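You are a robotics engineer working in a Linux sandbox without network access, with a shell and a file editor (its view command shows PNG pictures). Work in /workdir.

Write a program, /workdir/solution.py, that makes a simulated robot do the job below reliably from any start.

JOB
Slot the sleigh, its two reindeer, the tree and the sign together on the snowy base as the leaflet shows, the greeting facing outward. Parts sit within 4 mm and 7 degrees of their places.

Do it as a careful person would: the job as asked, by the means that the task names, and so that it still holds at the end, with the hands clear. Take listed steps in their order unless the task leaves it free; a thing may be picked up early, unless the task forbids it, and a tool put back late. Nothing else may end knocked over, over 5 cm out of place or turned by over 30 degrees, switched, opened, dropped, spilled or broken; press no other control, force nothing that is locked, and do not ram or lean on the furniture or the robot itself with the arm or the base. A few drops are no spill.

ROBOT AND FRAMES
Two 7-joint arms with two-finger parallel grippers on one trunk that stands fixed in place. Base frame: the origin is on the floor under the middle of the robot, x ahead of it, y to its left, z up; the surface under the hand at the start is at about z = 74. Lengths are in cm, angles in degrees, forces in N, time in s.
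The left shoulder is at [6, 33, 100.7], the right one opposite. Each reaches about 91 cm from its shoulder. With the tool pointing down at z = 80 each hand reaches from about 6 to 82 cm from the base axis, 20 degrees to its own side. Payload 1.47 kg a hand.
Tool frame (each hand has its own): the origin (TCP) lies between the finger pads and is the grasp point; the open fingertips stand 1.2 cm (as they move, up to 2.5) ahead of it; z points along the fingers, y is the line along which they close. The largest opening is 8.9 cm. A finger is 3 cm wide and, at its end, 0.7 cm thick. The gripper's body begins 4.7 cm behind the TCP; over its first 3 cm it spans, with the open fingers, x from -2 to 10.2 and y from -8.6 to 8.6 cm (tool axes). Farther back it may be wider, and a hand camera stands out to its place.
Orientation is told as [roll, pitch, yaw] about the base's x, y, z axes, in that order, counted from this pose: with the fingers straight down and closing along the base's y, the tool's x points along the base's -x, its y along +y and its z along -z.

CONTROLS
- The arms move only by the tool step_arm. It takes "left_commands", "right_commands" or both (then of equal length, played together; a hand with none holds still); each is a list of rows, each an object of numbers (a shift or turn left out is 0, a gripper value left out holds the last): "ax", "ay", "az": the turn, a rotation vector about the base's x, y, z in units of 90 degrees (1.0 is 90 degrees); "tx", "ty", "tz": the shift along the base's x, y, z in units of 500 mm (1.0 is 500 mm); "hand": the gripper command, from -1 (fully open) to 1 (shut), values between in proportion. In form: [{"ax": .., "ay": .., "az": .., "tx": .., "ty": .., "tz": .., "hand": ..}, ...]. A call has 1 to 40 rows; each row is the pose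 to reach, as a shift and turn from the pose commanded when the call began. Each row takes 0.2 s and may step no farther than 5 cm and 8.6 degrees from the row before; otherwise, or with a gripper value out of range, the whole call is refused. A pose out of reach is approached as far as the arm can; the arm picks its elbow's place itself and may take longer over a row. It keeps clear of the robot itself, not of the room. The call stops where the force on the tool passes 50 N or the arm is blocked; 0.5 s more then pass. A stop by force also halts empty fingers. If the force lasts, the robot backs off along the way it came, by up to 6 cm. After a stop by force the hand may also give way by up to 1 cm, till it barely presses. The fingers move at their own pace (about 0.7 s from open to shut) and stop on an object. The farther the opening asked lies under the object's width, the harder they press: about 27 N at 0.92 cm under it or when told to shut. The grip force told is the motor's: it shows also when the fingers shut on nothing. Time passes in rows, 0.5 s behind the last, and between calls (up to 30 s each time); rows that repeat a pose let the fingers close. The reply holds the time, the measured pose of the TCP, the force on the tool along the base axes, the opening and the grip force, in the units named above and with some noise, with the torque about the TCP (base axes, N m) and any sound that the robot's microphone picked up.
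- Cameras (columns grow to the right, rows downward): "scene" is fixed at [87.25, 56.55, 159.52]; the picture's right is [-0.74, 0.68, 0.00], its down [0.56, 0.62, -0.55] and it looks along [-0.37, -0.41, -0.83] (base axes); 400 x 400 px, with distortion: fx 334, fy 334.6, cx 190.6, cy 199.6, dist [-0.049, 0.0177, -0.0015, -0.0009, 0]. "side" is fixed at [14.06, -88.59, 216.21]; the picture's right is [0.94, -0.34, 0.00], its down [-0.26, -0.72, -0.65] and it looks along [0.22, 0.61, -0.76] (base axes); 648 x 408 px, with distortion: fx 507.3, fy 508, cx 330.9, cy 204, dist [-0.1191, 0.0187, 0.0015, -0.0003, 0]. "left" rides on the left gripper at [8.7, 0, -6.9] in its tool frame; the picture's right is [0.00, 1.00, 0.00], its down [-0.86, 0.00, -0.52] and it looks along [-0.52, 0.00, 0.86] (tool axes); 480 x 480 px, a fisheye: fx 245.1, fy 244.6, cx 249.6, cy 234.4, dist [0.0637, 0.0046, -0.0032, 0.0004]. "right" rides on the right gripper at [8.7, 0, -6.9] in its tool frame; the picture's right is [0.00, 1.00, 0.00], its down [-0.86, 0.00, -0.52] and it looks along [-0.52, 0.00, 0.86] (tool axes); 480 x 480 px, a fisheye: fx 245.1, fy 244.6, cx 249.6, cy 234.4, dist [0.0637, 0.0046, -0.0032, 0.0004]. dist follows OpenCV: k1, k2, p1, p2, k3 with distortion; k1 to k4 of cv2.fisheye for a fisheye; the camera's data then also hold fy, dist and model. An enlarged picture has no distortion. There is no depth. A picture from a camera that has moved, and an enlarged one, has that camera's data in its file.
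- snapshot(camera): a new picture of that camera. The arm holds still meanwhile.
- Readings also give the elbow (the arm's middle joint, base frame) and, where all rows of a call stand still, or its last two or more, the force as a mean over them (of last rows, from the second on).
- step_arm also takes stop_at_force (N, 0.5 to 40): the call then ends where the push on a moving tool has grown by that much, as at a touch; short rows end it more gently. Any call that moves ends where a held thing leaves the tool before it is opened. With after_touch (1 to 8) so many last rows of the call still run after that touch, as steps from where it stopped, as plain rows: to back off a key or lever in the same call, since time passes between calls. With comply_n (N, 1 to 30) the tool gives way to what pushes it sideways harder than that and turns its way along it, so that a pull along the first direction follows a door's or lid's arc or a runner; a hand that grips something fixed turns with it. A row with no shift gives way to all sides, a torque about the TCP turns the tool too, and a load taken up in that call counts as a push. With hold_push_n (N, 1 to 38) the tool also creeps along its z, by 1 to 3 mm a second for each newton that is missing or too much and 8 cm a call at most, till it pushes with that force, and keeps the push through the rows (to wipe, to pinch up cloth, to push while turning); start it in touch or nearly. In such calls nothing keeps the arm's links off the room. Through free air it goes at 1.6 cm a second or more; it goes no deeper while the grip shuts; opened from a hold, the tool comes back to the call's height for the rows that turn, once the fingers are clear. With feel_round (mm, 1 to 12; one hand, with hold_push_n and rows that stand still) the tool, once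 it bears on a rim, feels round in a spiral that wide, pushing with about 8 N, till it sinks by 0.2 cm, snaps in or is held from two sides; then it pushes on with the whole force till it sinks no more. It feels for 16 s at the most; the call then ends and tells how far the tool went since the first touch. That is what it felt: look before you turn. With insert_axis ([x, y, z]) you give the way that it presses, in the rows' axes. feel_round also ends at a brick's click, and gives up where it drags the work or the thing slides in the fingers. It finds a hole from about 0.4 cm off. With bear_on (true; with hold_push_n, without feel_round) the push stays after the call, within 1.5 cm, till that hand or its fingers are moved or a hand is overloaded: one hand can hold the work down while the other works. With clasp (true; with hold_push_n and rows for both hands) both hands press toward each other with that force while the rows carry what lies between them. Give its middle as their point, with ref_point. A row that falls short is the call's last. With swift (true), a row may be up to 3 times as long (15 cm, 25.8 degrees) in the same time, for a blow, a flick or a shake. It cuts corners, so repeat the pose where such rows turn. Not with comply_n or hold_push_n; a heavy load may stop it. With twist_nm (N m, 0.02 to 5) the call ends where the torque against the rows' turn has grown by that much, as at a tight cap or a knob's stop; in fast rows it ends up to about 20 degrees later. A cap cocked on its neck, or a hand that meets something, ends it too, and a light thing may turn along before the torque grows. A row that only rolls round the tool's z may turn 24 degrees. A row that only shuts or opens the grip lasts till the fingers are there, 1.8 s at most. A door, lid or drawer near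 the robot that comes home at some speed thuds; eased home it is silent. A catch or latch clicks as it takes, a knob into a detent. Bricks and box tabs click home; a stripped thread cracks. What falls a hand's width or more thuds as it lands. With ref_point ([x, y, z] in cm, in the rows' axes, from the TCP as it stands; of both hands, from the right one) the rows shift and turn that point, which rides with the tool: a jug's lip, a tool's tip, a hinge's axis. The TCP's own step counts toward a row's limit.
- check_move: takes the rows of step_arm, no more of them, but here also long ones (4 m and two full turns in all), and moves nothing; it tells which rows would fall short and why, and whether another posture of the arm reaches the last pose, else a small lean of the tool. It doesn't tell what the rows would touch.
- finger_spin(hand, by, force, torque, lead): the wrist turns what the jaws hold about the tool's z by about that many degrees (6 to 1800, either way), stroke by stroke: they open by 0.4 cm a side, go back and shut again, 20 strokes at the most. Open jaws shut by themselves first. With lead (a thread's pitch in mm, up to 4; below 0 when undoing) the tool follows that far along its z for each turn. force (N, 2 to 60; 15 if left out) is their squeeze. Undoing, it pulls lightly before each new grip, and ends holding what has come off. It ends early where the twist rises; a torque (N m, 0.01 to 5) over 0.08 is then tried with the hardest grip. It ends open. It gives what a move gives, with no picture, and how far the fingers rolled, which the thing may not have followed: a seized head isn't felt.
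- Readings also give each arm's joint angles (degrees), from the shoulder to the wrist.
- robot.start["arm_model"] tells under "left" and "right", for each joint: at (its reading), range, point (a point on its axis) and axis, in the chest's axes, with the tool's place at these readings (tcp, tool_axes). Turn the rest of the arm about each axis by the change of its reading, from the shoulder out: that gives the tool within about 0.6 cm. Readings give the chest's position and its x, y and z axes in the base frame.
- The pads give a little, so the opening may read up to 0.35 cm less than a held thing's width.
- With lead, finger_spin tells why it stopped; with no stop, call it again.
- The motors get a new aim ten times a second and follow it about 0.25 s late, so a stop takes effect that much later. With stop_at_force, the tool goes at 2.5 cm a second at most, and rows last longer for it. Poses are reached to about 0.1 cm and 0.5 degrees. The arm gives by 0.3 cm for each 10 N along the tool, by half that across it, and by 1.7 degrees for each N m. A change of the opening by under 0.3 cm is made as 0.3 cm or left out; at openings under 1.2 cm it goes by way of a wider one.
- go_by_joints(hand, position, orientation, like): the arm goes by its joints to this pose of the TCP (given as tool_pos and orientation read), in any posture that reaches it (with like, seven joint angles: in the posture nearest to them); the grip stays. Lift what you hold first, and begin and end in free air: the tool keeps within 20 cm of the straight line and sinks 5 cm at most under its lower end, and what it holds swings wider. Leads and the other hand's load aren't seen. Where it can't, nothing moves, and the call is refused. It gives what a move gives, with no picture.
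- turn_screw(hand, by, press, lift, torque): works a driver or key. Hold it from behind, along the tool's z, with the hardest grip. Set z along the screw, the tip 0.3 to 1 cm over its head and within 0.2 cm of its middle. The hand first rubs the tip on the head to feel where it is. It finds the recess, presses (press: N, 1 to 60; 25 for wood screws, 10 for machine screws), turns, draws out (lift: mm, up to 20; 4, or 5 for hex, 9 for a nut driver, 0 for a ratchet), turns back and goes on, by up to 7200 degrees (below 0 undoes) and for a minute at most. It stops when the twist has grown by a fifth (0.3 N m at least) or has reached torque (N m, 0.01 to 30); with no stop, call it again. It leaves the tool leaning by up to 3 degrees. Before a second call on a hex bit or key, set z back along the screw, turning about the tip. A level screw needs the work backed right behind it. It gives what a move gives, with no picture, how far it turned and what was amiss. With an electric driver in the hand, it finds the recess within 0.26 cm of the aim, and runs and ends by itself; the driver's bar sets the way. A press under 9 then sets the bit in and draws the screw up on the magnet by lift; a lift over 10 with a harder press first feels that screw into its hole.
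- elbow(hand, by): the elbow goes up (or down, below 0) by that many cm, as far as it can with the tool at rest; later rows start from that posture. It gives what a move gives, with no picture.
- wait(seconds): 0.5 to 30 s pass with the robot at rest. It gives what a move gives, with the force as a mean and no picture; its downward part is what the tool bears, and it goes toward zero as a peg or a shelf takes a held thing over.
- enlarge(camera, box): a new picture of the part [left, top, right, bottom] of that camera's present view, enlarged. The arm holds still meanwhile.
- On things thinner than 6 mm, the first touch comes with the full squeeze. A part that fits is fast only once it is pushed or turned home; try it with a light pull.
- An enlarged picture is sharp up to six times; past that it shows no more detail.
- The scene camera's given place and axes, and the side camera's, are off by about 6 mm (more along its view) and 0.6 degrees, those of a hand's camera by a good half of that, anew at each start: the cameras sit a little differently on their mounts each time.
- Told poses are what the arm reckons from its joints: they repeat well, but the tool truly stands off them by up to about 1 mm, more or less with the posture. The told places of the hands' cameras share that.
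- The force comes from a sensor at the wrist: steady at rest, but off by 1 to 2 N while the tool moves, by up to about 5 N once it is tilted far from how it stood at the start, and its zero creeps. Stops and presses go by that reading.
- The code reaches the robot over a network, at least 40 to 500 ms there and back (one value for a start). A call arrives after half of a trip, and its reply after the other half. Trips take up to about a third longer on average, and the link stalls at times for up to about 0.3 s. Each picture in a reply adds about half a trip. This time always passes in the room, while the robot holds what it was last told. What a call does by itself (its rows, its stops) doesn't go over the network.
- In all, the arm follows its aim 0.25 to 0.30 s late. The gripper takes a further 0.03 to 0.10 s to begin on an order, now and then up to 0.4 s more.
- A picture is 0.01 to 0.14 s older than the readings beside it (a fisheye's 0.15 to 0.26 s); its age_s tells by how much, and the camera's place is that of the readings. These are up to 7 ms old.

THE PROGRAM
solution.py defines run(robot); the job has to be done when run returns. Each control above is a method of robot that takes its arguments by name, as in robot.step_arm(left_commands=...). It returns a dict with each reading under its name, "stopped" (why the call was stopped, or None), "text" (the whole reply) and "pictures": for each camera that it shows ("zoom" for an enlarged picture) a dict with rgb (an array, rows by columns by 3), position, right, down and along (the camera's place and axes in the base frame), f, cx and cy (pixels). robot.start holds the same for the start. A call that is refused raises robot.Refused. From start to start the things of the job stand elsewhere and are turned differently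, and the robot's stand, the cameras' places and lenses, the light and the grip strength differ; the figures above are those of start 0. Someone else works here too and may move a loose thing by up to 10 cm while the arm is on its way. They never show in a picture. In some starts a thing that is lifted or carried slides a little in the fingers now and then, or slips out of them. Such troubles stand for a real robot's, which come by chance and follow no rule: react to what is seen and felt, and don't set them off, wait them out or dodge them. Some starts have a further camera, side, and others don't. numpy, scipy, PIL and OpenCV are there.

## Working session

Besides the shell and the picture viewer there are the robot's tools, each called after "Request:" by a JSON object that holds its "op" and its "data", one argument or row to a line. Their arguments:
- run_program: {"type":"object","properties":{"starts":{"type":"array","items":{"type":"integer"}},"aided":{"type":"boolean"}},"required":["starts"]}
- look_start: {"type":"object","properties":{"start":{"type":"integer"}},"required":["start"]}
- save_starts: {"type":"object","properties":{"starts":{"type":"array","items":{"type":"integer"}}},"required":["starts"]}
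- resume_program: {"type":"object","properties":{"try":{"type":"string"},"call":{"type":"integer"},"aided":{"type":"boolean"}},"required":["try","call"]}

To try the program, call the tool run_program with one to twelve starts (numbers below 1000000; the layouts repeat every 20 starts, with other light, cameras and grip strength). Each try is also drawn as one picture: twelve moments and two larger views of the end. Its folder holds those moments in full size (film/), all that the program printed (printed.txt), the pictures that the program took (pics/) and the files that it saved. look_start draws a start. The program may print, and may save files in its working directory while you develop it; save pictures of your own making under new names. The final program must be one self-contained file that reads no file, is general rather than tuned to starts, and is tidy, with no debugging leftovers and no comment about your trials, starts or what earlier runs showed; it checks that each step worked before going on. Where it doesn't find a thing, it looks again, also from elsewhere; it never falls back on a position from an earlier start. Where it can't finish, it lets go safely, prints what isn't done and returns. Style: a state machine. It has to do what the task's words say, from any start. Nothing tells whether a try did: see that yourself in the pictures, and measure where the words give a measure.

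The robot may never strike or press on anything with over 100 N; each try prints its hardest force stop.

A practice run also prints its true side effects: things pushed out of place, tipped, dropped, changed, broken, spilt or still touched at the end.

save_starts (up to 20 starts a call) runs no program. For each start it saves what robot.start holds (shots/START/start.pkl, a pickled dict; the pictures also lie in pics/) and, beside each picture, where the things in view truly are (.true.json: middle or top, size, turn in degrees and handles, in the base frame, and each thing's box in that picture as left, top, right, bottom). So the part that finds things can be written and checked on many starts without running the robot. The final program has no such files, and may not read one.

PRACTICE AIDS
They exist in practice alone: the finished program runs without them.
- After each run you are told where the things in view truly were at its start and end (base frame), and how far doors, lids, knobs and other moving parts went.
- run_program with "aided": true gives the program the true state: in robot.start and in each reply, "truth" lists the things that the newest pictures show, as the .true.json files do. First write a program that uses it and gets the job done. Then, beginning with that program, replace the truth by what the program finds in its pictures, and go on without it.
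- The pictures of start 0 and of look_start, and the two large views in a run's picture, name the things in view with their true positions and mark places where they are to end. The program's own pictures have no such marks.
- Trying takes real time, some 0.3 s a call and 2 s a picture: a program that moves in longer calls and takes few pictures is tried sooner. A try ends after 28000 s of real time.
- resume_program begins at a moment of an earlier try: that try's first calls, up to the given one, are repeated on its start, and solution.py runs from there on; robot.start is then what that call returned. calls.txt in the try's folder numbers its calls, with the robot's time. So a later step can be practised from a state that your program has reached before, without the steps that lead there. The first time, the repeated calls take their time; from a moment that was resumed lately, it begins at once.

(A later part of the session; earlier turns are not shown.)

```bash
cd /workdir; cat src/c_*.py
```

```text
# ------------------------------------------------------------------ the arms

FULL_OPENING, PLATE_OPENING, RAIL_OPENING = 8.88, 1.3, 2.6
SHOULDER = np.array([6, 33, 0])
WRIST_BACK, WRIST_OFFSET, ARM_LENGTH = 24.7, 7.6, 64.8
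PARKING = (34, 50, 101, -90)
EASY_POSTURE = [0, 0, 0, 110, 0, 75, 60]


class Trouble(Exception):
    """A step did not work."""


class Dropped(Trouble):
    """The part has left the fingers."""


def tool_at(position, yaw, tilt=(0, 0)):
    """The tool pointing down at this yaw, then tilted about the x and y of the base frame."""
    return pose(position, (*tilt, 0)) @ flat(0, 0, 0, yaw) @ DOWN


def tilt_of(T):
    return angle_between(T[..., :3, 2], -UP)


def yaw_and_tilt(T):
    tilt = unit(np.cross(-UP, T[:3, 2])) * tilt_of(T)
    return yaw_of(pose(turn=-tilt) @ T @ DOWN), tilt[:2]


def difference(T, start):
    """The shift and the turn, along the base axes, that lead from start to T."""
    return T[:3, 3] - start[:3, 3], turn_of(T @ inv(start))


def gap_to_line(points, a, b):
    """How near, seen from above, these points come to the line from a to b."""
    points, way = np.atleast_2d(points)[:, :2] - a[:2], b[:2] - a[:2]
    along = np.clip(points @ way / (way @ way + 1e-9), 0, 1)
    return np.linalg.norm(points - along[:, None] * way, axis=1).min()


class Arm:
    """One arm with its gripper and camera. A held part has the arm as its parent."""

    def __init__(self, rig, side):
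        self.rig, self.side = rig, side
        self.sign = 1 if side == 'left' else -1
        self.shoulder = SHOULDER * [1, self.sign, 1] + rig.robot.start['chest position']
        self.lens = Lens(rig.robot.start['pictures'][side])
        self.mount_error = np.eye(4)
        self.held, self.held_width = None, 0.
        self.read(rig.robot.start)
        self.aim = self.pose

    def read(self, reply):
        readings = {key[len(self.side) + 1:]: value for key, value in reply.items() if key.startswith(self.side)}
        if 'tool_pos' not in readings:
            return
        self.width, self.joints = readings['width'], np.array(readings['joint angles'])
        turn = Rotation.from_euler('xyz', readings['orientation'], degrees=True).as_rotvec(degrees=True)
        self.body = Body('hand', hand_solids(self.rounded_width), 2)
        self.body.local = pose(readings['tool_pos'], turn) @ DOWN

    @property
    def pose(self):
        return self.body.pose

    @property
    def rounded_width(self):
        return round(float(np.clip(self.width, 0, FULL_OPENING)), 1)

    @property
    def other(self):
        return self.rig.arms['right' if self.side == 'left' else 'left']

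    def on_own_side(self, x, y, z, yaw):
        """A pose given for the left arm, mirrored for the right one."""
        return tool_at((x, self.sign * y, z), self.sign * yaw)

    # -- what it can reach; T may be a stack of poses

    def span(self, T):
        """The line from the shoulder to the wrist."""
        return T[..., :3, 3] - WRIST_BACK * T[..., :3, 2] - self.shoulder

    def slack(self, T):
        """By how much the arm is longer than this pose needs."""
        along, across = (self.span(T) * T[..., :3, 2]).sum(-1), np.cross(self.span(T), T[..., :3, 2])
        return ARM_LENGTH - np.hypot(along, np.linalg.norm(across, axis=-1) - WRIST_OFFSET)

    def forearm(self, T):
        """About how the forearm points, along the tool's axes, with the elbow up."""
        span = self.span(T)
        bend = np.sqrt(np.maximum(ARM_LENGTH ** 2 - (span ** 2).sum(-1, keepdims=True), 1))
        way = unit(span - bend * unit(np.cross(np.cross(span, UP), span)))
        return np.einsum('...i,...ij->j...', way, T[..., :3, :3])

    def roll_at(self, T):
        """About where the last joint stands at this pose; its range ends short of half a turn."""
        x, y, _ = self.forearm(T)
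        return wrap(180 - self.sign * np.degrees(np.arctan2(y, -x)))

    def strain(self, T):
        """A cost for taking the last joint near its ends, and for a straight wrist or a stretched or folded arm."""
        return (np.maximum(abs(self.roll_at(T)) - 125, 0) ** 2 / 200 + 25 * np.maximum(self.forearm(T)[2] - .85, 0)
                + .3 * np.maximum(1.5 - self.slack(T), 0) + .3 * np.maximum(self.slack(T) - 40, 0))

    def leaned(self, T):
        """The pose with the wrist leaned toward the shoulder as far as it takes to reach it."""
        axis = unit(np.cross(T[:3, 3] - self.shoulder, UP))
        out = T.copy()
        for angle in np.arange(.5, 45, .5):
            if self.slack(out) >= 1:
                break
            out[:3, :3] = pose(turn=axis * angle)[:3, :3] @ T[:3, :3]
        return out

    def hang(self, poses):
        """How far, at most, the hand and its load hang below the TCP at these poses."""
        points = np.vstack([hand_points(self.rounded_width), hand_points(PLATE_OPENING)])
        if self.held is not None:
            points = np.vstack([points, apply(self.held.local, self.held.rim)])
        return -(points @ np.array(poses)[:, 2, :3].T).min()

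    def clear_height(self, T):
        """The height of the TCP at which the hand and its load pass over everything on the way to T."""
        top = max(self.rig.obstacles(self.held)[:, 2].max(), TABLE_Z + 11)
        return top + self.hang([self.pose] + self.line(self.pose, T, self.joints[6])) + 2

    # -- moving

    def step(self, rows, **options):
        """Plays the rows. Returns why they stopped early, or None."""
        stopped = self.rig.call('step_arm', **{self.side + '_commands': rows}, **options)['stopped']
        if stopped or 'hold_push_n' in options:
            self.aim = self.pose
        self.rig.check_loads()
        return stopped

    def follow(self, poses, opening=None, **options):
        """Goes through the poses, one to a row. Returns why it stopped early, or None.

        Rows count from the commanded pose, which is kept as aim; readings only nudge that.
        """
        while poses:
            rows = []
            for T in poses[:40]:
                shift, turn = difference(T, self.aim)
                if np.linalg.norm(turn) > 160:
                    break
                rows.append(dict(zip(('tx', 'ty', 'tz', 'ax', 'ay', 'az'), map(float, np.r_[shift / 50, turn / 90]))))
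            if opening is not None:
                rows[0]['hand'] = float(1 - 2 * opening / FULL_OPENING)
            stopped = self.step(rows, **options)
            if stopped:
                return stopped
            last, poses = poses[len(rows) - 1], poses[len(rows):]
            shift, turn = difference(self.pose, last)
            gain = .12 if np.linalg.norm(shift) < .4 and np.linalg.norm(turn) < 2 else 1
            self.aim = pose(last[:3, 3] + gain * shift, gain * turn) @ pose(-last[:3, 3]) @ last
        return None

    def line(self, start, end, roll=None, pace=4.0):
        """Rows along the straight line; from this roll they turn the way that keeps the last joint in range."""
        (yaw, tilt), (end_yaw, end_tilt) = yaw_and_tilt(start), yaw_and_tilt(end)
        shift, spin = end[:3, 3] - start[:3, 3], wrap(end_yaw - yaw)

        def at(share):
            return self.leaned(tool_at(start[:3, 3] + share * shift, yaw + share * spin, tilt + share * (end_tilt - tilt)))

        if roll is not None:
            rolls = self.roll_at(np.array([at(share) for share in np.linspace(0, 1, 16)]))
            spin -= 360 * self.sign * round((roll + wrap(np.diff(np.r_[roll, rolls])).sum()) / 360)
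        count = int(max(np.linalg.norm(shift) * 8 / pace, abs(spin), np.linalg.norm(end_tilt - tilt), 1))
        fine = [at(share) for share in np.arange(1, count + 1) / count]
        sizes = [max(np.linalg.norm(d) / pace, np.linalg.norm(w) / 7) for d, w in map(difference, fine, [start] + fine)]
        done = np.cumsum(sizes)
        rows = int(np.ceil(done[-1] * 1.15 + 1))
        marks = done[-1] * (np.arange(1, rows) - .5) / max(rows - 1, 1)
        return [fine[k] for k in np.searchsorted(done, marks)] + [fine[-1]]

    @staticmethod
    def must(stopped):
        if stopped:
            raise Trouble(stopped)

    def move(self, T, pace=3.0, **options):
        """A short straight move. Returns why it stopped early, or None."""
        return self.follow(self.line(self.pose, T, pace=pace), **options)

    def travel(self, T, opening=None):
        """Goes up to a height that clears everything, across, and down to T."""
        if self.held is None and abs(self.joints[[0, 2, 4]]).max() > 115:
            self.unwind()
        self.other.make_way(self.pose[:3, 3], T[:3, 3])
        self.fly(T, opening)

    def fly(self, T, opening=None):
        start, clear = self.pose, self.clear_height(T)
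        up, over, poses = start, at_height(T, max(T[2, 3], clear)), []
        if clear > start[2, 3] + .3:
            up = at_height(start, clear)
            poses = self.line(start, up, pace=3)
            if opening is not None:
                self.must(self.follow(poses))
                poses = []
        poses += self.line(up, over, self.joints[6])
        if over[2, 3] > T[2, 3] + .3:
            poses += self.line(over, T, pace=3)
        self.must(self.follow(poses + poses[-1:], opening))
        shift, turn = difference(poses[-1], self.pose)
        if np.linalg.norm(shift) > 1.5 or np.linalg.norm(turn) > 4:
            raise Trouble('the ' + self.side + ' arm did not get there')

    def park(self):
        parking = self.on_own_side(*PARKING)
        if np.linalg.norm(self.pose[:3, 3] - parking[:3, 3]) > 3:
            self.fly(parking)

    def make_way(self, start, end):
        """Parks the arm if the other hand would come near it on this line."""
        hand = apply(self.pose, [[0, 0, 0], [0, 0, -WRIST_BACK]])
        if self.held is None and gap_to_line(hand, start, end) < min(20, gap_to_line(hand, start, start) - 1):
            self.park()

    def unwind(self):
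        """Parks the arm in a posture that leaves all its joints room to turn."""
        parking = self.on_own_side(*PARKING)
        height = max(self.clear_height(parking) + 6, parking[2, 3])
        if self.pose[2, 3] < height - 3:
            self.move(at_height(self.pose, height))
        orientation = Rotation.from_matrix((parking @ DOWN)[:3, :3]).as_euler('xyz', degrees=True)
        try:
            self.rig.call('go_by_joints', hand=self.side, position=at_height(parking, height)[:3, 3].tolist(),
                          orientation=orientation.tolist(), like=EASY_POSTURE)
            self.aim = self.pose
        except Trouble:
            self.park()

    def grip(self, opening):
        self.step([{'hand': float(1 - 2 * opening / FULL_OPENING)}])

    def take(self, part, grasp):
        """Notes that the pads hold the part, which they have drawn into line with this grasp."""
        error = inv(self.pose) @ part.pose @ grasp
        if isinstance(part.parent, Arm):
            part.parent.held = None
        part.attach(self, pose(error[:3, 3] * [1, 0, 1], turn_of(error) * [0, 1, 0]) @ inv(grasp))
        self.held, self.held_width, part.shelved = part, self.width, False

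    # -- looking

    def view(self, picture):
        return View(picture, self, self.pose, [arm.body for arm in self.rig.arms.values()])

    def snapshot(self):
        return self.view(self.rig.call('snapshot', camera=self.side)['pictures'][self.side])

    def look(self, point, size=290):
        """An enlarged picture of so many of the fisheye's pixels round this point."""
        pixel = self.lens.pixels(apply(inv(self.pose @ CAMERA_MOUNT @ self.mount_error), point))
        middle = np.clip(pixel, size / 2, 480 - size / 2)
        box = [int(value) for value in np.r_[middle - size / 2, middle + size / 2]]
        return self.view(self.rig.call('enlarge', camera=self.side, box=box)['pictures']['zoom'])


class Rig:
    """The robot, its two arms, and the things that it knows of."""

    def __init__(self, robot):
        self.robot = robot
        self.arms = {side: Arm(self, side) for side in ('left', 'right')}
        self.base = make_base()
        self.racks = {side: make_rack(side) for side in self.arms}
        self.slabs = [self.base, *self.racks.values()]
        self.edge = 30.0
        self.parts = []
        for kind, side, home, goal, mates in LEAFLET:
            self.parts.append(Part(kind, self.racks[side], home, goal, [self.parts[k] for k in mates]))

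    def call(self, control, **arguments):
        try:
            reply = getattr(self.robot, control)(**arguments)
        except self.robot.Refused as refusal:
            raise Trouble(str(refusal)) from refusal
        for arm in self.arms.values():
            arm.read(reply)
        return reply

    def check_loads(self):
        for arm in self.arms.values():
            if arm.held is not None and arm.width < arm.held_width / 2:
                part, arm.held = arm.held, None
                part.lose()
                raise Dropped('the ' + part.name + ' slipped out')

    def group(self, slab):
        """The base or a rack with the parts that stand or lie on it."""
        return [slab] + [part for part in self.parts if part.parent is slab]

    @property
    def scene(self):
        """All bodies whose places are known."""
        return [body for body in self.slabs + self.parts
                if body.local is not None and (not isinstance(body.parent, Body) or body.parent.local is not None)]

    def obstacles(self, *but):
        """Points all over the parts."""
        parts = [body for body in self.scene if isinstance(body, Part) and body not in but]
        return np.vstack([apply(part.pose, part.surface) for part in parts] + [[0, 0, TABLE_Z]])

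    def ground(self, points, margin=0.):
        """The height of the table, the base or a rack under each point."""
        return np.max([slab.heights(points, margin) for slab in self.slabs], 0)
```

```bash
cd /workdir; cat src/d_*.py
```

```text
# ------------------------------------------------------------------ grasps

# grasp is the tool's pose in the part's frame; goal is None where the other hand has to take the part over.
Plan = collections.namedtuple('Plan', 'arm width grasp goal')
MOST_TILT = 50


def opening_for(width):
    return round(float(width) + 1, 1)


def as_table(found):
    """Grasps given as (merit, width, pose of the fingertips), as three arrays with the tool either way round."""
    rows = [(merit, width, tip @ flat(0, 0, -tip_lead(width), yaw)) for merit, width, tip in found for yaw in (0, 180)]
    return tuple(np.array(column) for column in zip(*rows))


def pinches(solid, xs, ys, angles):
    """Grasps by the faces of a plate, with the fingertips at these places in its plane and turned by these angles."""
    pad = np.array(list(itertools.product(np.linspace(-1.4, 1.4, 15), [0], -np.linspace(.1, 3.7, 19))))
    for x, y, angle in itertools.product(xs, ys, angles):
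        tip = flat(x, y, 0, angle) @ UPRIGHT
        touching = apply(tip, pad)[:, :2]
        touching = touching[solid.covers(touching)]
        if len(touching) >= 20:
            middle = touching.mean(0)
            radius = np.linalg.norm(touching - middle, axis=1).mean()
            yield radius * min(len(touching) / 80, 1) ** .5 - .1 * abs(middle[0]) - .05 * abs(x), PLY, tip


def edge_grasps(solid):
    """Grasps across a plate by its edges, from either face, where the pads find edges that face each other."""
    outline = np.vstack([solid.loops[0], solid.rim[:len(solid.rim) // 2, :2]])
    points = np.vstack([np.c_[outline, np.full(len(outline), z)] for z in (-PLY / 2, 0, PLY / 2)])
    middle = outline.mean(0)
    for angle, face, pitch in itertools.product(range(0, 180, 15), (0, 180), (0, -20, 20, -40, 40)):
        across, lean = flat(*middle, 0, angle), pose(turn=(0, face + pitch, 0))
        along, y, _ = apply(inv(across), points).T
        x, _, z = apply(inv(across @ lean), points).T
        for place, depth in itertools.product(np.arange(along.min(), along.max(), .5), (.2, .5, .8)):
            ahead = (depth - PAD_WIDTH / 2 * abs(lean[2, 0])) / abs(lean[2, 2])
            aside, beyond = abs(x - place * lean[0, 0]), z - place * lean[0, 2] - ahead
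            between, close = (aside < 1.5) & (beyond < -.03), (aside < 1.9) & (beyond < .1)
            if not between.any():
                continue
            low, high = y[between].min(), y[between].max()
            one, two = along[between & (y < low + .03)], along[between & (y > high - .03)]
            overlap = min(one.max(), two.max()) - max(one.min(), two.min())
            slope = max(y[close].max() - high, low - y[close].min()) / .4
            if 1 < high - low < 7.85 and overlap > -.2 * (high - low) and slope < .45:
                merit = (.6 * min(depth, .5) + .15 * min(overlap, 2) + min(overlap / (high - low), 0) - slope
                         - .04 * abs(place) - .015 * abs(pitch))
                yield merit, high - low, across @ flat(place, (low + high) / 2) @ lean @ flat(0, 0, ahead)


@functools.lru_cache(maxsize=None)
def fitting_grasps(kind):
    """The grasps from above in which a part can be slotted in, as merits, widths and poses."""
    if kind == 'seat':
        return as_table([(1 + depth - .02 * abs(tilt), 5.6, pose((0, 0, -depth + .027 * abs(tilt)), (tilt, 0, 0))
                          @ flat(0, 0, 0, 90) @ DOWN) for depth in (.5, .2) for tilt in (0, -15, 15)])
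    solid = Solid(OUTLINES[kind], 0, PLY, 'brown', 'burnt')
    heights = np.arange(max(1, solid.hi[1] - (7.2 if kind == 'wall' else 3.8)), solid.hi[1], .1)
    return as_table([(merit - .015 * abs(angle), width, UPRIGHT @ tip) for angle in (0, -15, 15, -28, 28)
                     for merit, width, tip in pinches(solid, np.arange(-2.4, 2.5, .3), heights, [angle])])


@functools.lru_cache(maxsize=None)
def fetching_grasps(kind):
    """All the grasps in which a part that lies anyhow can be picked up, as merits, widths and poses."""
    solid = Solid(OUTLINES[kind], -PLY / 2, PLY / 2, 'brown', 'burnt')
    xs, ys = (np.arange(solid.lo[k], solid.hi[k], .7) for k in (0, 1))
    frame = np.eye(4) if kind == 'seat' else UPRIGHT
    found = itertools.chain(edge_grasps(solid), pinches(solid, xs, ys, range(0, 360, 20)))
    return as_table([(merit, width, frame @ tip) for merit, width, tip in found])


# ------------------------------------------------------------------ planning


def clearance(T, width, points):
    """The least distance from the gripper, at pose T, to these points; the pads may come nearest."""
    middles, halves = hand_extents(round(float(width), 1))
    points = apply(inv(T), points)
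    points = points[(abs(points - [3, 0, -10]) < [9, 9.5, 13.5]).all(1)]
    if not len(points):
        return 10.
    gaps = (abs(points[:, None] - middles) - halves).max(2).min(0)
    gaps[2:] -= .1
    return gaps.min()


def headroom(rig, T, width):
    """The least height of the gripper over the table, the base and the racks."""
    points = apply(T, hand_points(round(float(width), 1)))
    points = points[points[:, 2] < TABLE_Z + 3]
    return (points[:, 2] - rig.ground(points, .15)).min() if len(points) else 1.


def way_out(T):
    """The most upward direction in which the pads slide off what lies between them."""
    return unit(UP - T[2, 1] * T[:3, 1])


def has_room(rig, T, width, points, margin=.19):
    """Whether the open hand comes down to T past these points and can close to this width there."""
    opening, lowest = opening_for(width), margin - .07 if width == PLY else -.08
    return (all(clearance(shifted(T, way_out(T) * back), opening, points) >= margin for back in (0, .8, 2, 4, 7))
            and min(headroom(rig, T, opening), headroom(rig, T, width)) >= lowest)


def near(points, spot, radius):
    return points[np.linalg.norm(points[:, :2] - spot[:2], axis=1) < radius]


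def can_place(rig, part, width, grasp, goal, margin=.19):
    T = rig.base.pose @ goal @ grasp
    return has_room(rig, T, width, near(rig.obstacles(part), T[:3, 3], 16), margin)


def placing_strain(rig, arm, part, grasps, goal):
    return arm.strain(raised(rig.base.pose @ goal @ grasps, part.travel + 1))


def picking_strain(arm, part, grasps):
    """A cost for picking the part up in each of these grasps, infinite where the arm cannot."""
    picks = part.pose @ grasps
    able = (tilt_of(picks) < MOST_TILT) & ((arm.slack(picks) > .5) | part.shelved)
    return np.where(able, arm.strain(raised(picks, 1)) + np.maximum(tilt_of(picks) - 30, 0) / 50, np.inf)


def best_first(worths, least):
    """The (key, index, worth) of all entries over the least worth in this dict of arrays, from the best down."""
    entries = [(key, k, worth[k]) for key, worth in worths.items() for k in np.flatnonzero(worth > least)]
    return sorted(entries, key=lambda entry: -entry[2])


def plan_direct(rig, part):
    """The best plan in which one hand picks the part up and slots it in, or None."""
    merits, widths, grasps = fitting_grasps(part.name)
    points, worths = near(rig.obstacles(), part.centre, 24), {}
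    for arm in [rig.arms[part.rack.side]] if part.shelved else rig.arms.values():
        for which, goal in enumerate(part.goals):
            rolling = abs(arm.roll_at(part.pose @ grasps) - arm.roll_at(rig.base.pose @ goal @ grasps)) / 2000
            worths[arm, which] = (merits - rolling - picking_strain(arm, part, grasps)
                                  - placing_strain(rig, arm, part, grasps, goal))
    for (arm, which), k, _ in best_first(worths, -30):
        goal = part.goals[which]
        if has_room(rig, part.pose @ grasps[k], widths[k], points) and can_place(rig, part, widths[k], grasps[k], goal):
            return Plan(arm, widths[k], grasps[k], goal)
    return None


def hands_clear(one, one_width, two, two_width, margin=.4):
    """Whether two hands, at these poses, keep apart while they open and close on these widths."""
    return all(clearance(T, opening_for(width), apply(other, hand_points(round(float(gap), 1)))) > margin
               for T, width, other, other_width in ((one, one_width, two, two_width), (two, two_width, one, one_width))
               for gap in (other_width, opening_for(other_width)))


def meeting_place(rig, giver, part, held, grasp):
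    """The cost and the pose of the part at which two hands, in these grasps, best meet in the air."""
    down = unit(held[:3, 2] + grasp[:3, 2] + .001 * grasp[:3, 0])
    left = unit(grasp[:3, 2] - held[:3, 2]) * giver.sign
    level = np.eye(4)
    level[:3, :3] = [np.cross(down, left), left, -down]
    level[:3, :3] = Rotation.from_matrix(level[:3, :3]).as_matrix()
    level = level @ pose(-part.middle)
    points = np.vstack([part.rim, apply(held, hand_points(FULL_OPENING)), apply(grasp, hand_points(FULL_OPENING))])
    between = (rig.base.pose[1, 3] + rig.racks[giver.side].pose[1, 3]) / 2
    top, options, costs = max(rig.obstacles(part)[:, 2].max(), TABLE_Z + 8), [], []
    for roll, pitch, yaw in itertools.product((0, -20, 20), (0, -25, 25), (0, -25, 25, -50, 50)):
        T = flat(0, 0, 0, yaw) @ pose(turn=(roll, pitch, 0)) @ level
        height = top + 3 - apply(T, points)[:, 2].min()
        for x, y in itertools.product((42, 50), (0, 8, 16, 24)):
            options.append(flat(x, between - giver.sign * y, height) @ T)
            costs.append((abs(roll) + abs(pitch) + abs(yaw) + y) / 150)
    options, costs = np.array(options), np.array(costs)
    for arm, T in ((giver, options @ held), (giver.other, options @ grasp)):
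        costs += arm.strain(T) + np.maximum(6 - arm.slack(T), 0) / 2 + np.maximum(tilt_of(T) - 65, 0) / 25
    return costs.min(), options[costs.argmin()]


def plan_meeting(rig, giver, part, held, width):
    """How the other hand takes over a part in this grasp: the worth, its plan and the part's pose; or None."""
    taker, best, tried = giver.other, None, 0
    merits, widths, grasps = (column[::1 + 2 * (len(column) // 1200)] for column in fitting_grasps(part.name))
    worths = {which: merits - placing_strain(rig, taker, part, grasps, goal) for which, goal in enumerate(part.goals)}
    for which, k, worth in best_first(worths, -8):
        if tried == 12 or (best is not None and worth < best[0] + .2):
            break
        plan = Plan(taker, widths[k], grasps[k], part.goals[which])
        if (hands_clear(held, width, plan.grasp, plan.width) and can_place(rig, part, *plan[1:])
                and clearance(plan.grasp, opening_for(plan.width), part.surface) > .19):
            cost, T = meeting_place(rig, giver, part, held, plan.grasp)
            tried += 1
            if cost < 4 and (best is None or worth - cost > best[0]):
                best = (worth - cost, plan, T)
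    return best


def plan_relay(rig, part):
    """The best plan in which one hand picks the part up anyhow and passes it to the other, or None."""
    merits, widths, grasps = fetching_grasps(part.name)
    points, tried, found = near(rig.obstacles(), part.centre, 24), [], []
    worths = {arm: merits - picking_strain(arm, part, grasps) for arm in rig.arms.values()}
    for arm, k, worth in best_first(worths, -3):
        if any(arm is before and abs(grasps[k] - grasp)[:3].max() < .45 for before, grasp in tried):
            continue
        if has_room(rig, part.pose @ grasps[k], widths[k], points):
            tried.append((arm, grasps[k]))
            meeting = plan_meeting(rig, arm, part, grasps[k], widths[k])
            if meeting is not None:
                found.append((1.5 * worth + meeting[0], Plan(arm, widths[k], grasps[k], None)))
            if len(found) == 6 or len(tried) == 30:
                break
    return max(found, key=lambda option: option[0])[1] if found else None


def free_spot(rig, arm):
    """The point of the table, between the racks and within the arm's reach, with the most room round it."""
    ys = [rack.pose[1, 3] for rack in rig.racks.values()]
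    spots = np.array(list(itertools.product(np.arange(rig.edge + 9, 62, 2), np.arange(min(ys), max(ys), 2), [TABLE_Z])))
    taken = np.vstack([apply(body.pose, body.rim[::4]) for body in rig.scene if body is not arm.held])
    gaps = np.array([np.linalg.norm(taken[:, :2] - spot[:2], axis=1).min() for spot in spots])
    reach = arm.slack(np.array([tool_at(spot + 6 * UP, 0) for spot in spots]))
    return spots[np.argmax(np.minimum(gaps, 11) * (rig.ground(spots) == TABLE_Z) + np.minimum(reach, 6) + reach / 50)]


# ------------------------------------------------------------------ sliding things into reach


def overreach(slab_pose, places):
    """By how much the farthest of these points of a slab, each given with its arm, is out of easy reach."""
    return max(2 - min(arm.slack(tool_at(apply(slab_pose, point), 0)) for arm, point in places), 0)


def between(start, end, count):
    """Flat poses from start to end, evenly spaced."""
    shift, turn = difference(end, start)
    return [pose(start[:3, 3] + a * shift, (0, 0, yaw_of(start) + a * turn[2])) for a in np.linspace(0, 1, count)]


def room(rig, slab, T):
    """The gaps from the base or a rack, at pose T, to the other two, to loose parts and to the table's near edge."""
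    corners = oblong(0, 0, *slab.size[:2])
    rim = np.vstack([np.linspace(a, b, 40) for a, b in zip(corners, np.roll(corners, 1, 0))])
    rim = apply(T, np.c_[rim, np.zeros(len(rim))])
    pairs = [(other.pose, other.size, rim) for other in rig.slabs if other is not slab]
    pairs += [(T, slab.size, apply(part.pose, part.rim)) for part in rig.group(None)[1:] if part.local is not None]
    gaps = [(abs(apply(inv(P), points)[:, :2]) - np.array(size[:2]) / 2).max(1).min() for P, size, points in pairs]
    return np.r_[gaps, rim[:, 0].min() - rig.edge]


def way_is_free(rig, slab, target):
    least = np.minimum(room(rig, slab, slab.pose) - .1, 2)
    return all((room(rig, slab, T) >= least).all() for T in between(slab.pose, target, 9)[::-1])


def base_target(rig, places):
    """The nearest pose to which the base can slide so that these places are within easy reach."""
    start, options = rig.base.pose, []
    for x, y, yaw in itertools.product(np.arange(-18, 3, 1.5), np.arange(-12, 13, 1.5), range(-28, 29, 7)):
        T = flat(x, y) @ start @ flat(0, 0, 0, yaw)
        options.append((8 * overreach(flat(.8, 0) @ T, places) + np.hypot(x, y) + .35 * abs(yaw), T))
    return next(T for _, T in sorted(options, key=lambda option: option[0]) if way_is_free(rig, rig.base, T))


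def handles(rig, slab):
    """Grasps to slide a rack by its rails or the base by a part, as (opening, tool in the slab's frame)."""
    if slab is not rig.base:
        return [(RAIL_OPENING, flat(x, y, tip_lead(2 * RAIL_SPAN) + .15, yaw) @ DOWN)
                for x, y, yaw in itertools.product(np.arange(-6, 6.1, .5), RACK_ROWS[slab.side], (0, 180))]
    firm = [part for part in rig.group(slab)[1:] if part.name != 'seat' and part.misfit(slab)[1] < 1]
    return [(PLATE_OPENING, part.local @ grasp) for part in firm
            for merit, _, grasp in zip(*fitting_grasps(part.name)) if merit > .5 and tilt_of(grasp) < 1]


def plan_slide(rig, slab, target):
    """The arm and the handle, low and near the middle, by which to slide the base or a rack to the target."""
    found, worths = handles(rig, slab), {}
    grasps = np.array([grasp for _, grasp in found]).reshape(-1, 4, 4)
    levers = np.linalg.norm(grasps[:, :3, 3] @ slab.pose[:3, :3].T * [.3, 1, 1.5], axis=1)
    for arm in rig.arms.values():
        ends = np.array([slab.pose @ grasps, target @ grasps])
        costs = levers + (5 * arm.strain(ends) + 4 * np.maximum(2 - arm.slack(ends), 0) - arm.slack(ends) / 20).sum(0)
        worths[arm] = np.where((np.ptp(arm.roll_at(ends), axis=0) < 150) & (arm.slack(ends[0]) > 0), -costs, -np.inf)
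    points = near(rig.obstacles(), slab.pose[:3, 3], 35)
    for arm, k, _ in best_first(worths, -np.inf):
        opening, T = found[k][0], slab.pose @ grasps[k]
        if (all(clearance(raised(T, up), opening, points) >= .25 for up in (0, .8, 2, 4, 7))
                and headroom(rig, T, opening) > .1):
            return arm, opening, grasps[k]
    raise Trouble('no room to take hold of the ' + slab.name)
```

```bash
cd /workdir; cat src/e_*.py
```

```text
# ------------------------------------------------------------------ finding things

LOOKOUTS = ((52, 40, 106, -90), (42, 22, 108, -30), (60, 24, 102, -70), (36, 44, 102, -50))


def aimed_at(target, yaw, distance, tilt=(0, 0)):
    """The tool's pose from which its camera has the target in full view, ahead of the fingers."""
    T = tool_at((0, 0, 0), yaw, tilt)
    T[:3, 3] = target - apply(T @ CAMERA_MOUNT, distance * np.array([0, -.17, .985]))
    return T


def hover_over(arm, target, roll, distance, lean=0, opening=None):
    """Takes the camera over the target, with the last joint at about this roll and the wrist leaned back."""
    away = target - arm.shoulder
    yaw = np.degrees(np.arctan2(away[1], away[0])) + arm.sign * (roll - 180)
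    T = aimed_at(target, yaw, distance, lean * unit(np.cross(away, UP))[:2])
    arm.travel(at_height(T, max(T[2, 3], arm.clear_height(T) - 1)), opening)


def refit(rig, slab, views, focus, span=.6):
    """Fits the base or a rack, with its parts, to the views. Keeps the old pose where they disagree."""
    before, needed = slab.local, slice(0 if slab is rig.base else 1, 2)
    place = slider(slab, (0, 1, 2, 5), apply(inv(slab.pose), focus))
    match = fit(views, rig.group(slab), rig.scene, place, (1, 1, .08, 3), (span, span, 0, 1 + span))
    agrees = match.share() > .6 and match.support[needed].min() > .55 and match.support[0] > .3
    if match.count() > 60 and agrees and match.spread[needed].max() < .08:
        return True
    slab.local = before
    return False


def search(rig, slab, views, near_to=None):
    """Searches wide views for the base or a rack. Returns whether it was found."""
    table, group = TableMap(views, TABLE_Z + slab.size[2]), rig.group(slab)
    before, best = slab.local, (.55, None)
    for candidate in slab_candidates(table, slab, 4, near_to):
        view = min(views, key=lambda view: np.linalg.norm(view.camera[:3, 3] - candidate[:3, 3]))
        slab.local = candidate
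        match = fit([view], group, group, slider(slab, (0, 1, 5)), (1, 1, 3), (.8, .8, 3))
        score = (match.share() + match.support[:2].min()) / 2
        if match.count() > 150 and score > best[0]:
            best = (score, slab.local)
    slab.local = before if best[1] is None else best[1]
    return best[1] is not None


def find_again(rig, arm, slab):
    """Finds the base or a rack that is no longer where it was, from one place after another."""
    last = slab.pose
    for roll, near_to in ((None, last), (90, last), (-90, last), (20, None)):
        if roll is None:
            arm.travel(at_height(arm.pose, max(arm.clear_height(arm.pose), 97)))
        else:
            hover_over(arm, last[:3, 3], roll, 30)
        if search(rig, slab, [arm.snapshot()], near_to):
            return
    raise Trouble('the ' + slab.name + ' is not to be seen')


def sight(rig, arm, slab, focus):
    """Looks at a point of the base or a rack from where the arm is. Returns the view if the slab is there."""
    view = arm.look(focus)
    return view if refit(rig, slab, [view], focus) or refit(rig, slab, [view], focus, 2) else None


def calibrate(rig, arm):
    """Finds how the arm's camera truly sits on its mount, from the base seen in several postures."""
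    base, views, sightings = rig.base, [], []
    marks = np.c_[np.vstack(SLOTS), np.zeros(4 * len(SLOTS))]
    arm.other.park()
    for roll, lean, distance in ((115, 0, 20), (60, 22, 26), (0, 0, 20), (-60, 22, 26), (-115, 0, 20)):
        focus = apply(base.pose, (-2.5, 0, 0))
        hover_over(arm, focus, roll, distance, lean)
        view = arm.look(focus)
        place = slider(base, range(6), (-2.5, 0, 0))
        match = fit([view], rig.group(base), rig.scene, place, (1, 1, .4, 1, 1, 3), (2, 2, 0, 0, 0, 3))
        pixels = view.pixels(apply(base.pose, marks))
        level = flat(*base.pose[:2, 3], TABLE_Z + BASE_SIZE[2], yaw_of(base.pose))
        place(np.zeros(6))
        if match.count() < 100 or match.support[:2].min() < .55:
            return False
        base.local = level
        views.append(view)
        sightings.append((view.contains(pixels), pixels))

    def placer():
        move_base, mount = slider(base, (0, 1, 2, 5)), arm.mount_error

        def place(x):
            move_base(x[6:])
            arm.mount_error = mount @ twist(x[:6])
        return place

    def misfit(x):
        place(x)
        errors = [(view.pixels(apply(base.pose, marks)) - pixels)[inside].ravel()
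                  for view, (inside, pixels) in zip(views, sightings)]
        return np.concatenate(errors + [4 * x / priors])

    before, place, priors = arm.mount_error, placer(), np.array([.4, .4, .4, .6, .6, .6, 2, 2, .04, 3])
    if np.abs(misfit(least_squares(misfit, np.zeros(10)).x)[:-10]).mean() > 3:
        arm.mount_error = before
        return False
    fit(views, rig.group(base), rig.scene, placer(), priors / 8, reach=6)
    return True


# ------------------------------------------------------------------ watching from the side


def watch(watcher, target, across):
    """Posts an arm where its camera sees the other hand work at the target, about along this closing line."""
    options = []
    for yaw, distance, spin in itertools.product(range(0, 360, 10), (43, 50), (0, -30, 30)):
        heading = flat(0, 0, 0, yaw)[:3, 0]
        T = aimed_at(target, yaw, distance, 34 * np.cross(heading, UP)[:2])
        T = pose(target, spin * unit(target - (T @ CAMERA_MOUNT)[:3, 3])) @ pose(-target) @ T
        askew = min(angle_between(heading, across), angle_between(heading, -across))
        gap = gap_to_line(apply(T, [[0, 0, 0], [0, 0, -WRIST_BACK]]), watcher.other.shoulder, target)
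        crossed = np.cross(target - watcher.other.shoulder, T[:3, 3] - target)[2] * watcher.sign < 0
        cost = (watcher.strain(T) + max(4 - watcher.slack(T), 0) + (askew / 50) ** 4 + max(21 - gap, 0) / 3 + 20 * crossed
                + distance / 40 + abs(spin) / 100 + np.linalg.norm(T[:3, 3] - watcher.pose[:3, 3]) / 100)
        options.append((cost, T))
    T = min(options, key=lambda option: option[0])[1]
    shift, turn = difference(T, watcher.pose)
    if np.linalg.norm(shift) > 3 or np.linalg.norm(turn) > 5:
        watcher.travel(T)


def side_view(rig, watcher, focus, size=150):
    """A picture whose camera is set right by what it shows of the base, or None if that does not agree."""
    view = watcher.look(focus, size)
    told = view.told

    def place(x):
        view.told = told @ twist(x)

    match = fit([view], rig.group(rig.base), rig.scene, place, (.1, .1, .1, .4, .4, .3), (0, 0, 0, .8, .8, 0))
    return view if match.count() > 60 and match.share() > .55 else None


def fit_slip(rig, arm, view):
    """Finds how the held part has slid between the pads. Returns by how far, or None if it is not seen."""
    part, before = arm.held, arm.held.local
    for spans in ((.8, 1.2, 8), (2.2, 2.8, 20)):
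        match = fit([view], [part], rig.scene, slider(part, (0, 2, 4), part.middle, arm.pose), (1, 1, 8), spans)
        if match.count() > 30 and match.share() > .65 and match.support.min() > .5:
            return abs(apply(part.local, part.rim) - apply(before, part.rim)).max()
        part.local = before
    return None


def fit_load(rig, arm, views):
    """Finds just how a part that was picked up anyhow sits in the hand. Returns whether it is seen."""
    part, before = arm.held, arm.held.local
    for spans in ((.5, 0, .5, 0, 5, 5), (1.8, 0, 1, 0, 15, 9)):
        fit(views, [part], rig.scene, slider(part, range(6), part.middle, arm.pose), (.8, .3, .5, 4, 9, 7), spans)
        match = fit(views, [part], rig.scene, slider(part, range(6), part.middle, arm.pose), (.3, .2, .3, 3, 5, 3))
        if match.count() > 60 and match.share() > .65:
            return True
        part.local = before
    return False


def sits_right(rig, part, views, if_hidden=False):
    """Whether the views show the part in its place on the base."""
    for spans in (None, (.6, 0, .8, 0, 0, 0)):
        match = fit(views, [part], rig.scene, slider(part, range(6), part.middle), (.15, .15, .3, 3, 3, 2), spans)
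        shift, angle = part.misfit(rig.base)
        part.local = part.goal
        if match.count() < 40:
            return if_hidden
        if match.share() > .6:
            return np.linalg.norm(shift) < .33 and angle < 5.5
    return False


def faces_wrong_way(rig, view, sign):
    """Whether the view shows the dark line of letters on what is taken for the sign's back, or none on its front."""
    side = np.sign(apply(inv(sign.pose), view.camera[:3, 3])[1])
    points = np.array([[(x, side * PLY / 2, z) for x in np.linspace(-3.5, 3.5, 57)] for z in (1.15, 1.7, 1.9, 2.5)])
    pixels, bodies = view.pixels(apply(sign.pose, points)), rig.scene + view.hands
    clear = (view.cast(pixels.reshape(-1, 2), bodies)[2] == bodies.index(sign)).reshape(4, -1).all(0)
    if clear.sum() < 8:
        return False
    light = view.sample(pixels)[:, clear, 0].mean(1)
    return (light[1:3].mean() < .92 * light[[0, 3]].mean()) != (side < 0)


# ------------------------------------------------------------------ looking for lost parts


def settle(rig, part):
    """Lays a part that is seen lying onto what bears it, and makes that its parent."""
    points, normal = apply(part.pose, part.surface), part.pose[:3, :3] @ part.normal
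    if abs(normal[2]) > .9:
        under = points[(points - part.centre) @ normal * normal[2] < 0]
        rows = np.c_[under[:, :2] - under[:, :2].mean(0), np.ones(len(under))]
        plane = linprog([0, 0, 1], -rows, -rig.ground(under, -.15), bounds=(None, None)).x
        if plane is not None and abs(rows @ plane - under[:, 2]).max() < .45:
            turn = np.degrees(np.cross(normal * np.sign(normal[2]), unit(np.r_[-plane[:2], 1])))
            part.local = pose(np.r_[under[:, :2].mean(0), plane[2]], turn) @ pose(-under.mean(0)) @ part.pose
    bearers = [slab for slab in rig.slabs if slab.heights(part.centre[None])[0] > TABLE_Z]
    part.attach(bearers[0] if bearers else None)


def locate(rig, part, views):
    """Searches the views for a lost part, however it stands or lies. Returns whether it was found."""
    silhouettes, found = [Silhouette(view, part, rig.scene) for view in views], []
    starts = [(T, None) for _, T in likely_poses(part, silhouettes, 6)]
    starts += [(T, (2, 0, 1, 0, 10, 0)) for T in (part.rack.pose @ part.home, rig.base.pose @ part.goal)]
    stencil = Stencil(part)
    for T, spans in starts:
        part.local = T
        match = fit(views, [part], rig.scene, slider(part, range(6), part.middle), (.4, .3, .4, 6, 6, 6), spans, 5)
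        filled = stencil.score(silhouettes, part.pose[None, :3, :3], apply(part.pose, stencil.middle)[None])[0]
        if match.count() > 80 and match.share() > .7 and filled > 0:
            found.append((match.share() + filled / 4, part.pose))
    part.local = max(found, key=lambda option: option[0])[1] if found else None
    if part.local is None:
        return False
    if part.name == 'seat' and part.local[2, 2] < 0:
        part.local = part.local @ pose(turn=(180, 0, 0))
    if part.name not in ('wall', 'body') and part.local[:3, 0] @ part.last_pose[:3, 0] < 0:
        part.local = part.local @ flat(0, 0, 0, 180)
    settle(rig, part)
    return True


def look_round(rig, part, spot):
    """Looks for a lost part round this spot, from four sides. Returns whether it was found."""
    arm, views = max(rig.arms.values(), key=lambda arm: arm.slack(tool_at(spot, 0))), []
    arm.other.park()
    for roll in (110, 35, -35, -110):
        hover_over(arm, spot, roll, 26, opening=FULL_OPENING)
        views.append(arm.look(spot, 330))
    for slab in rig.slabs:
        if len(near(apply(slab.pose, slab.rim), spot, 9)):
            if not refit(rig, slab, views, spot) and not refit(rig, slab, views, spot, 2):
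                search(rig, slab, views, slab.pose)
    return locate(rig, part, views)
```

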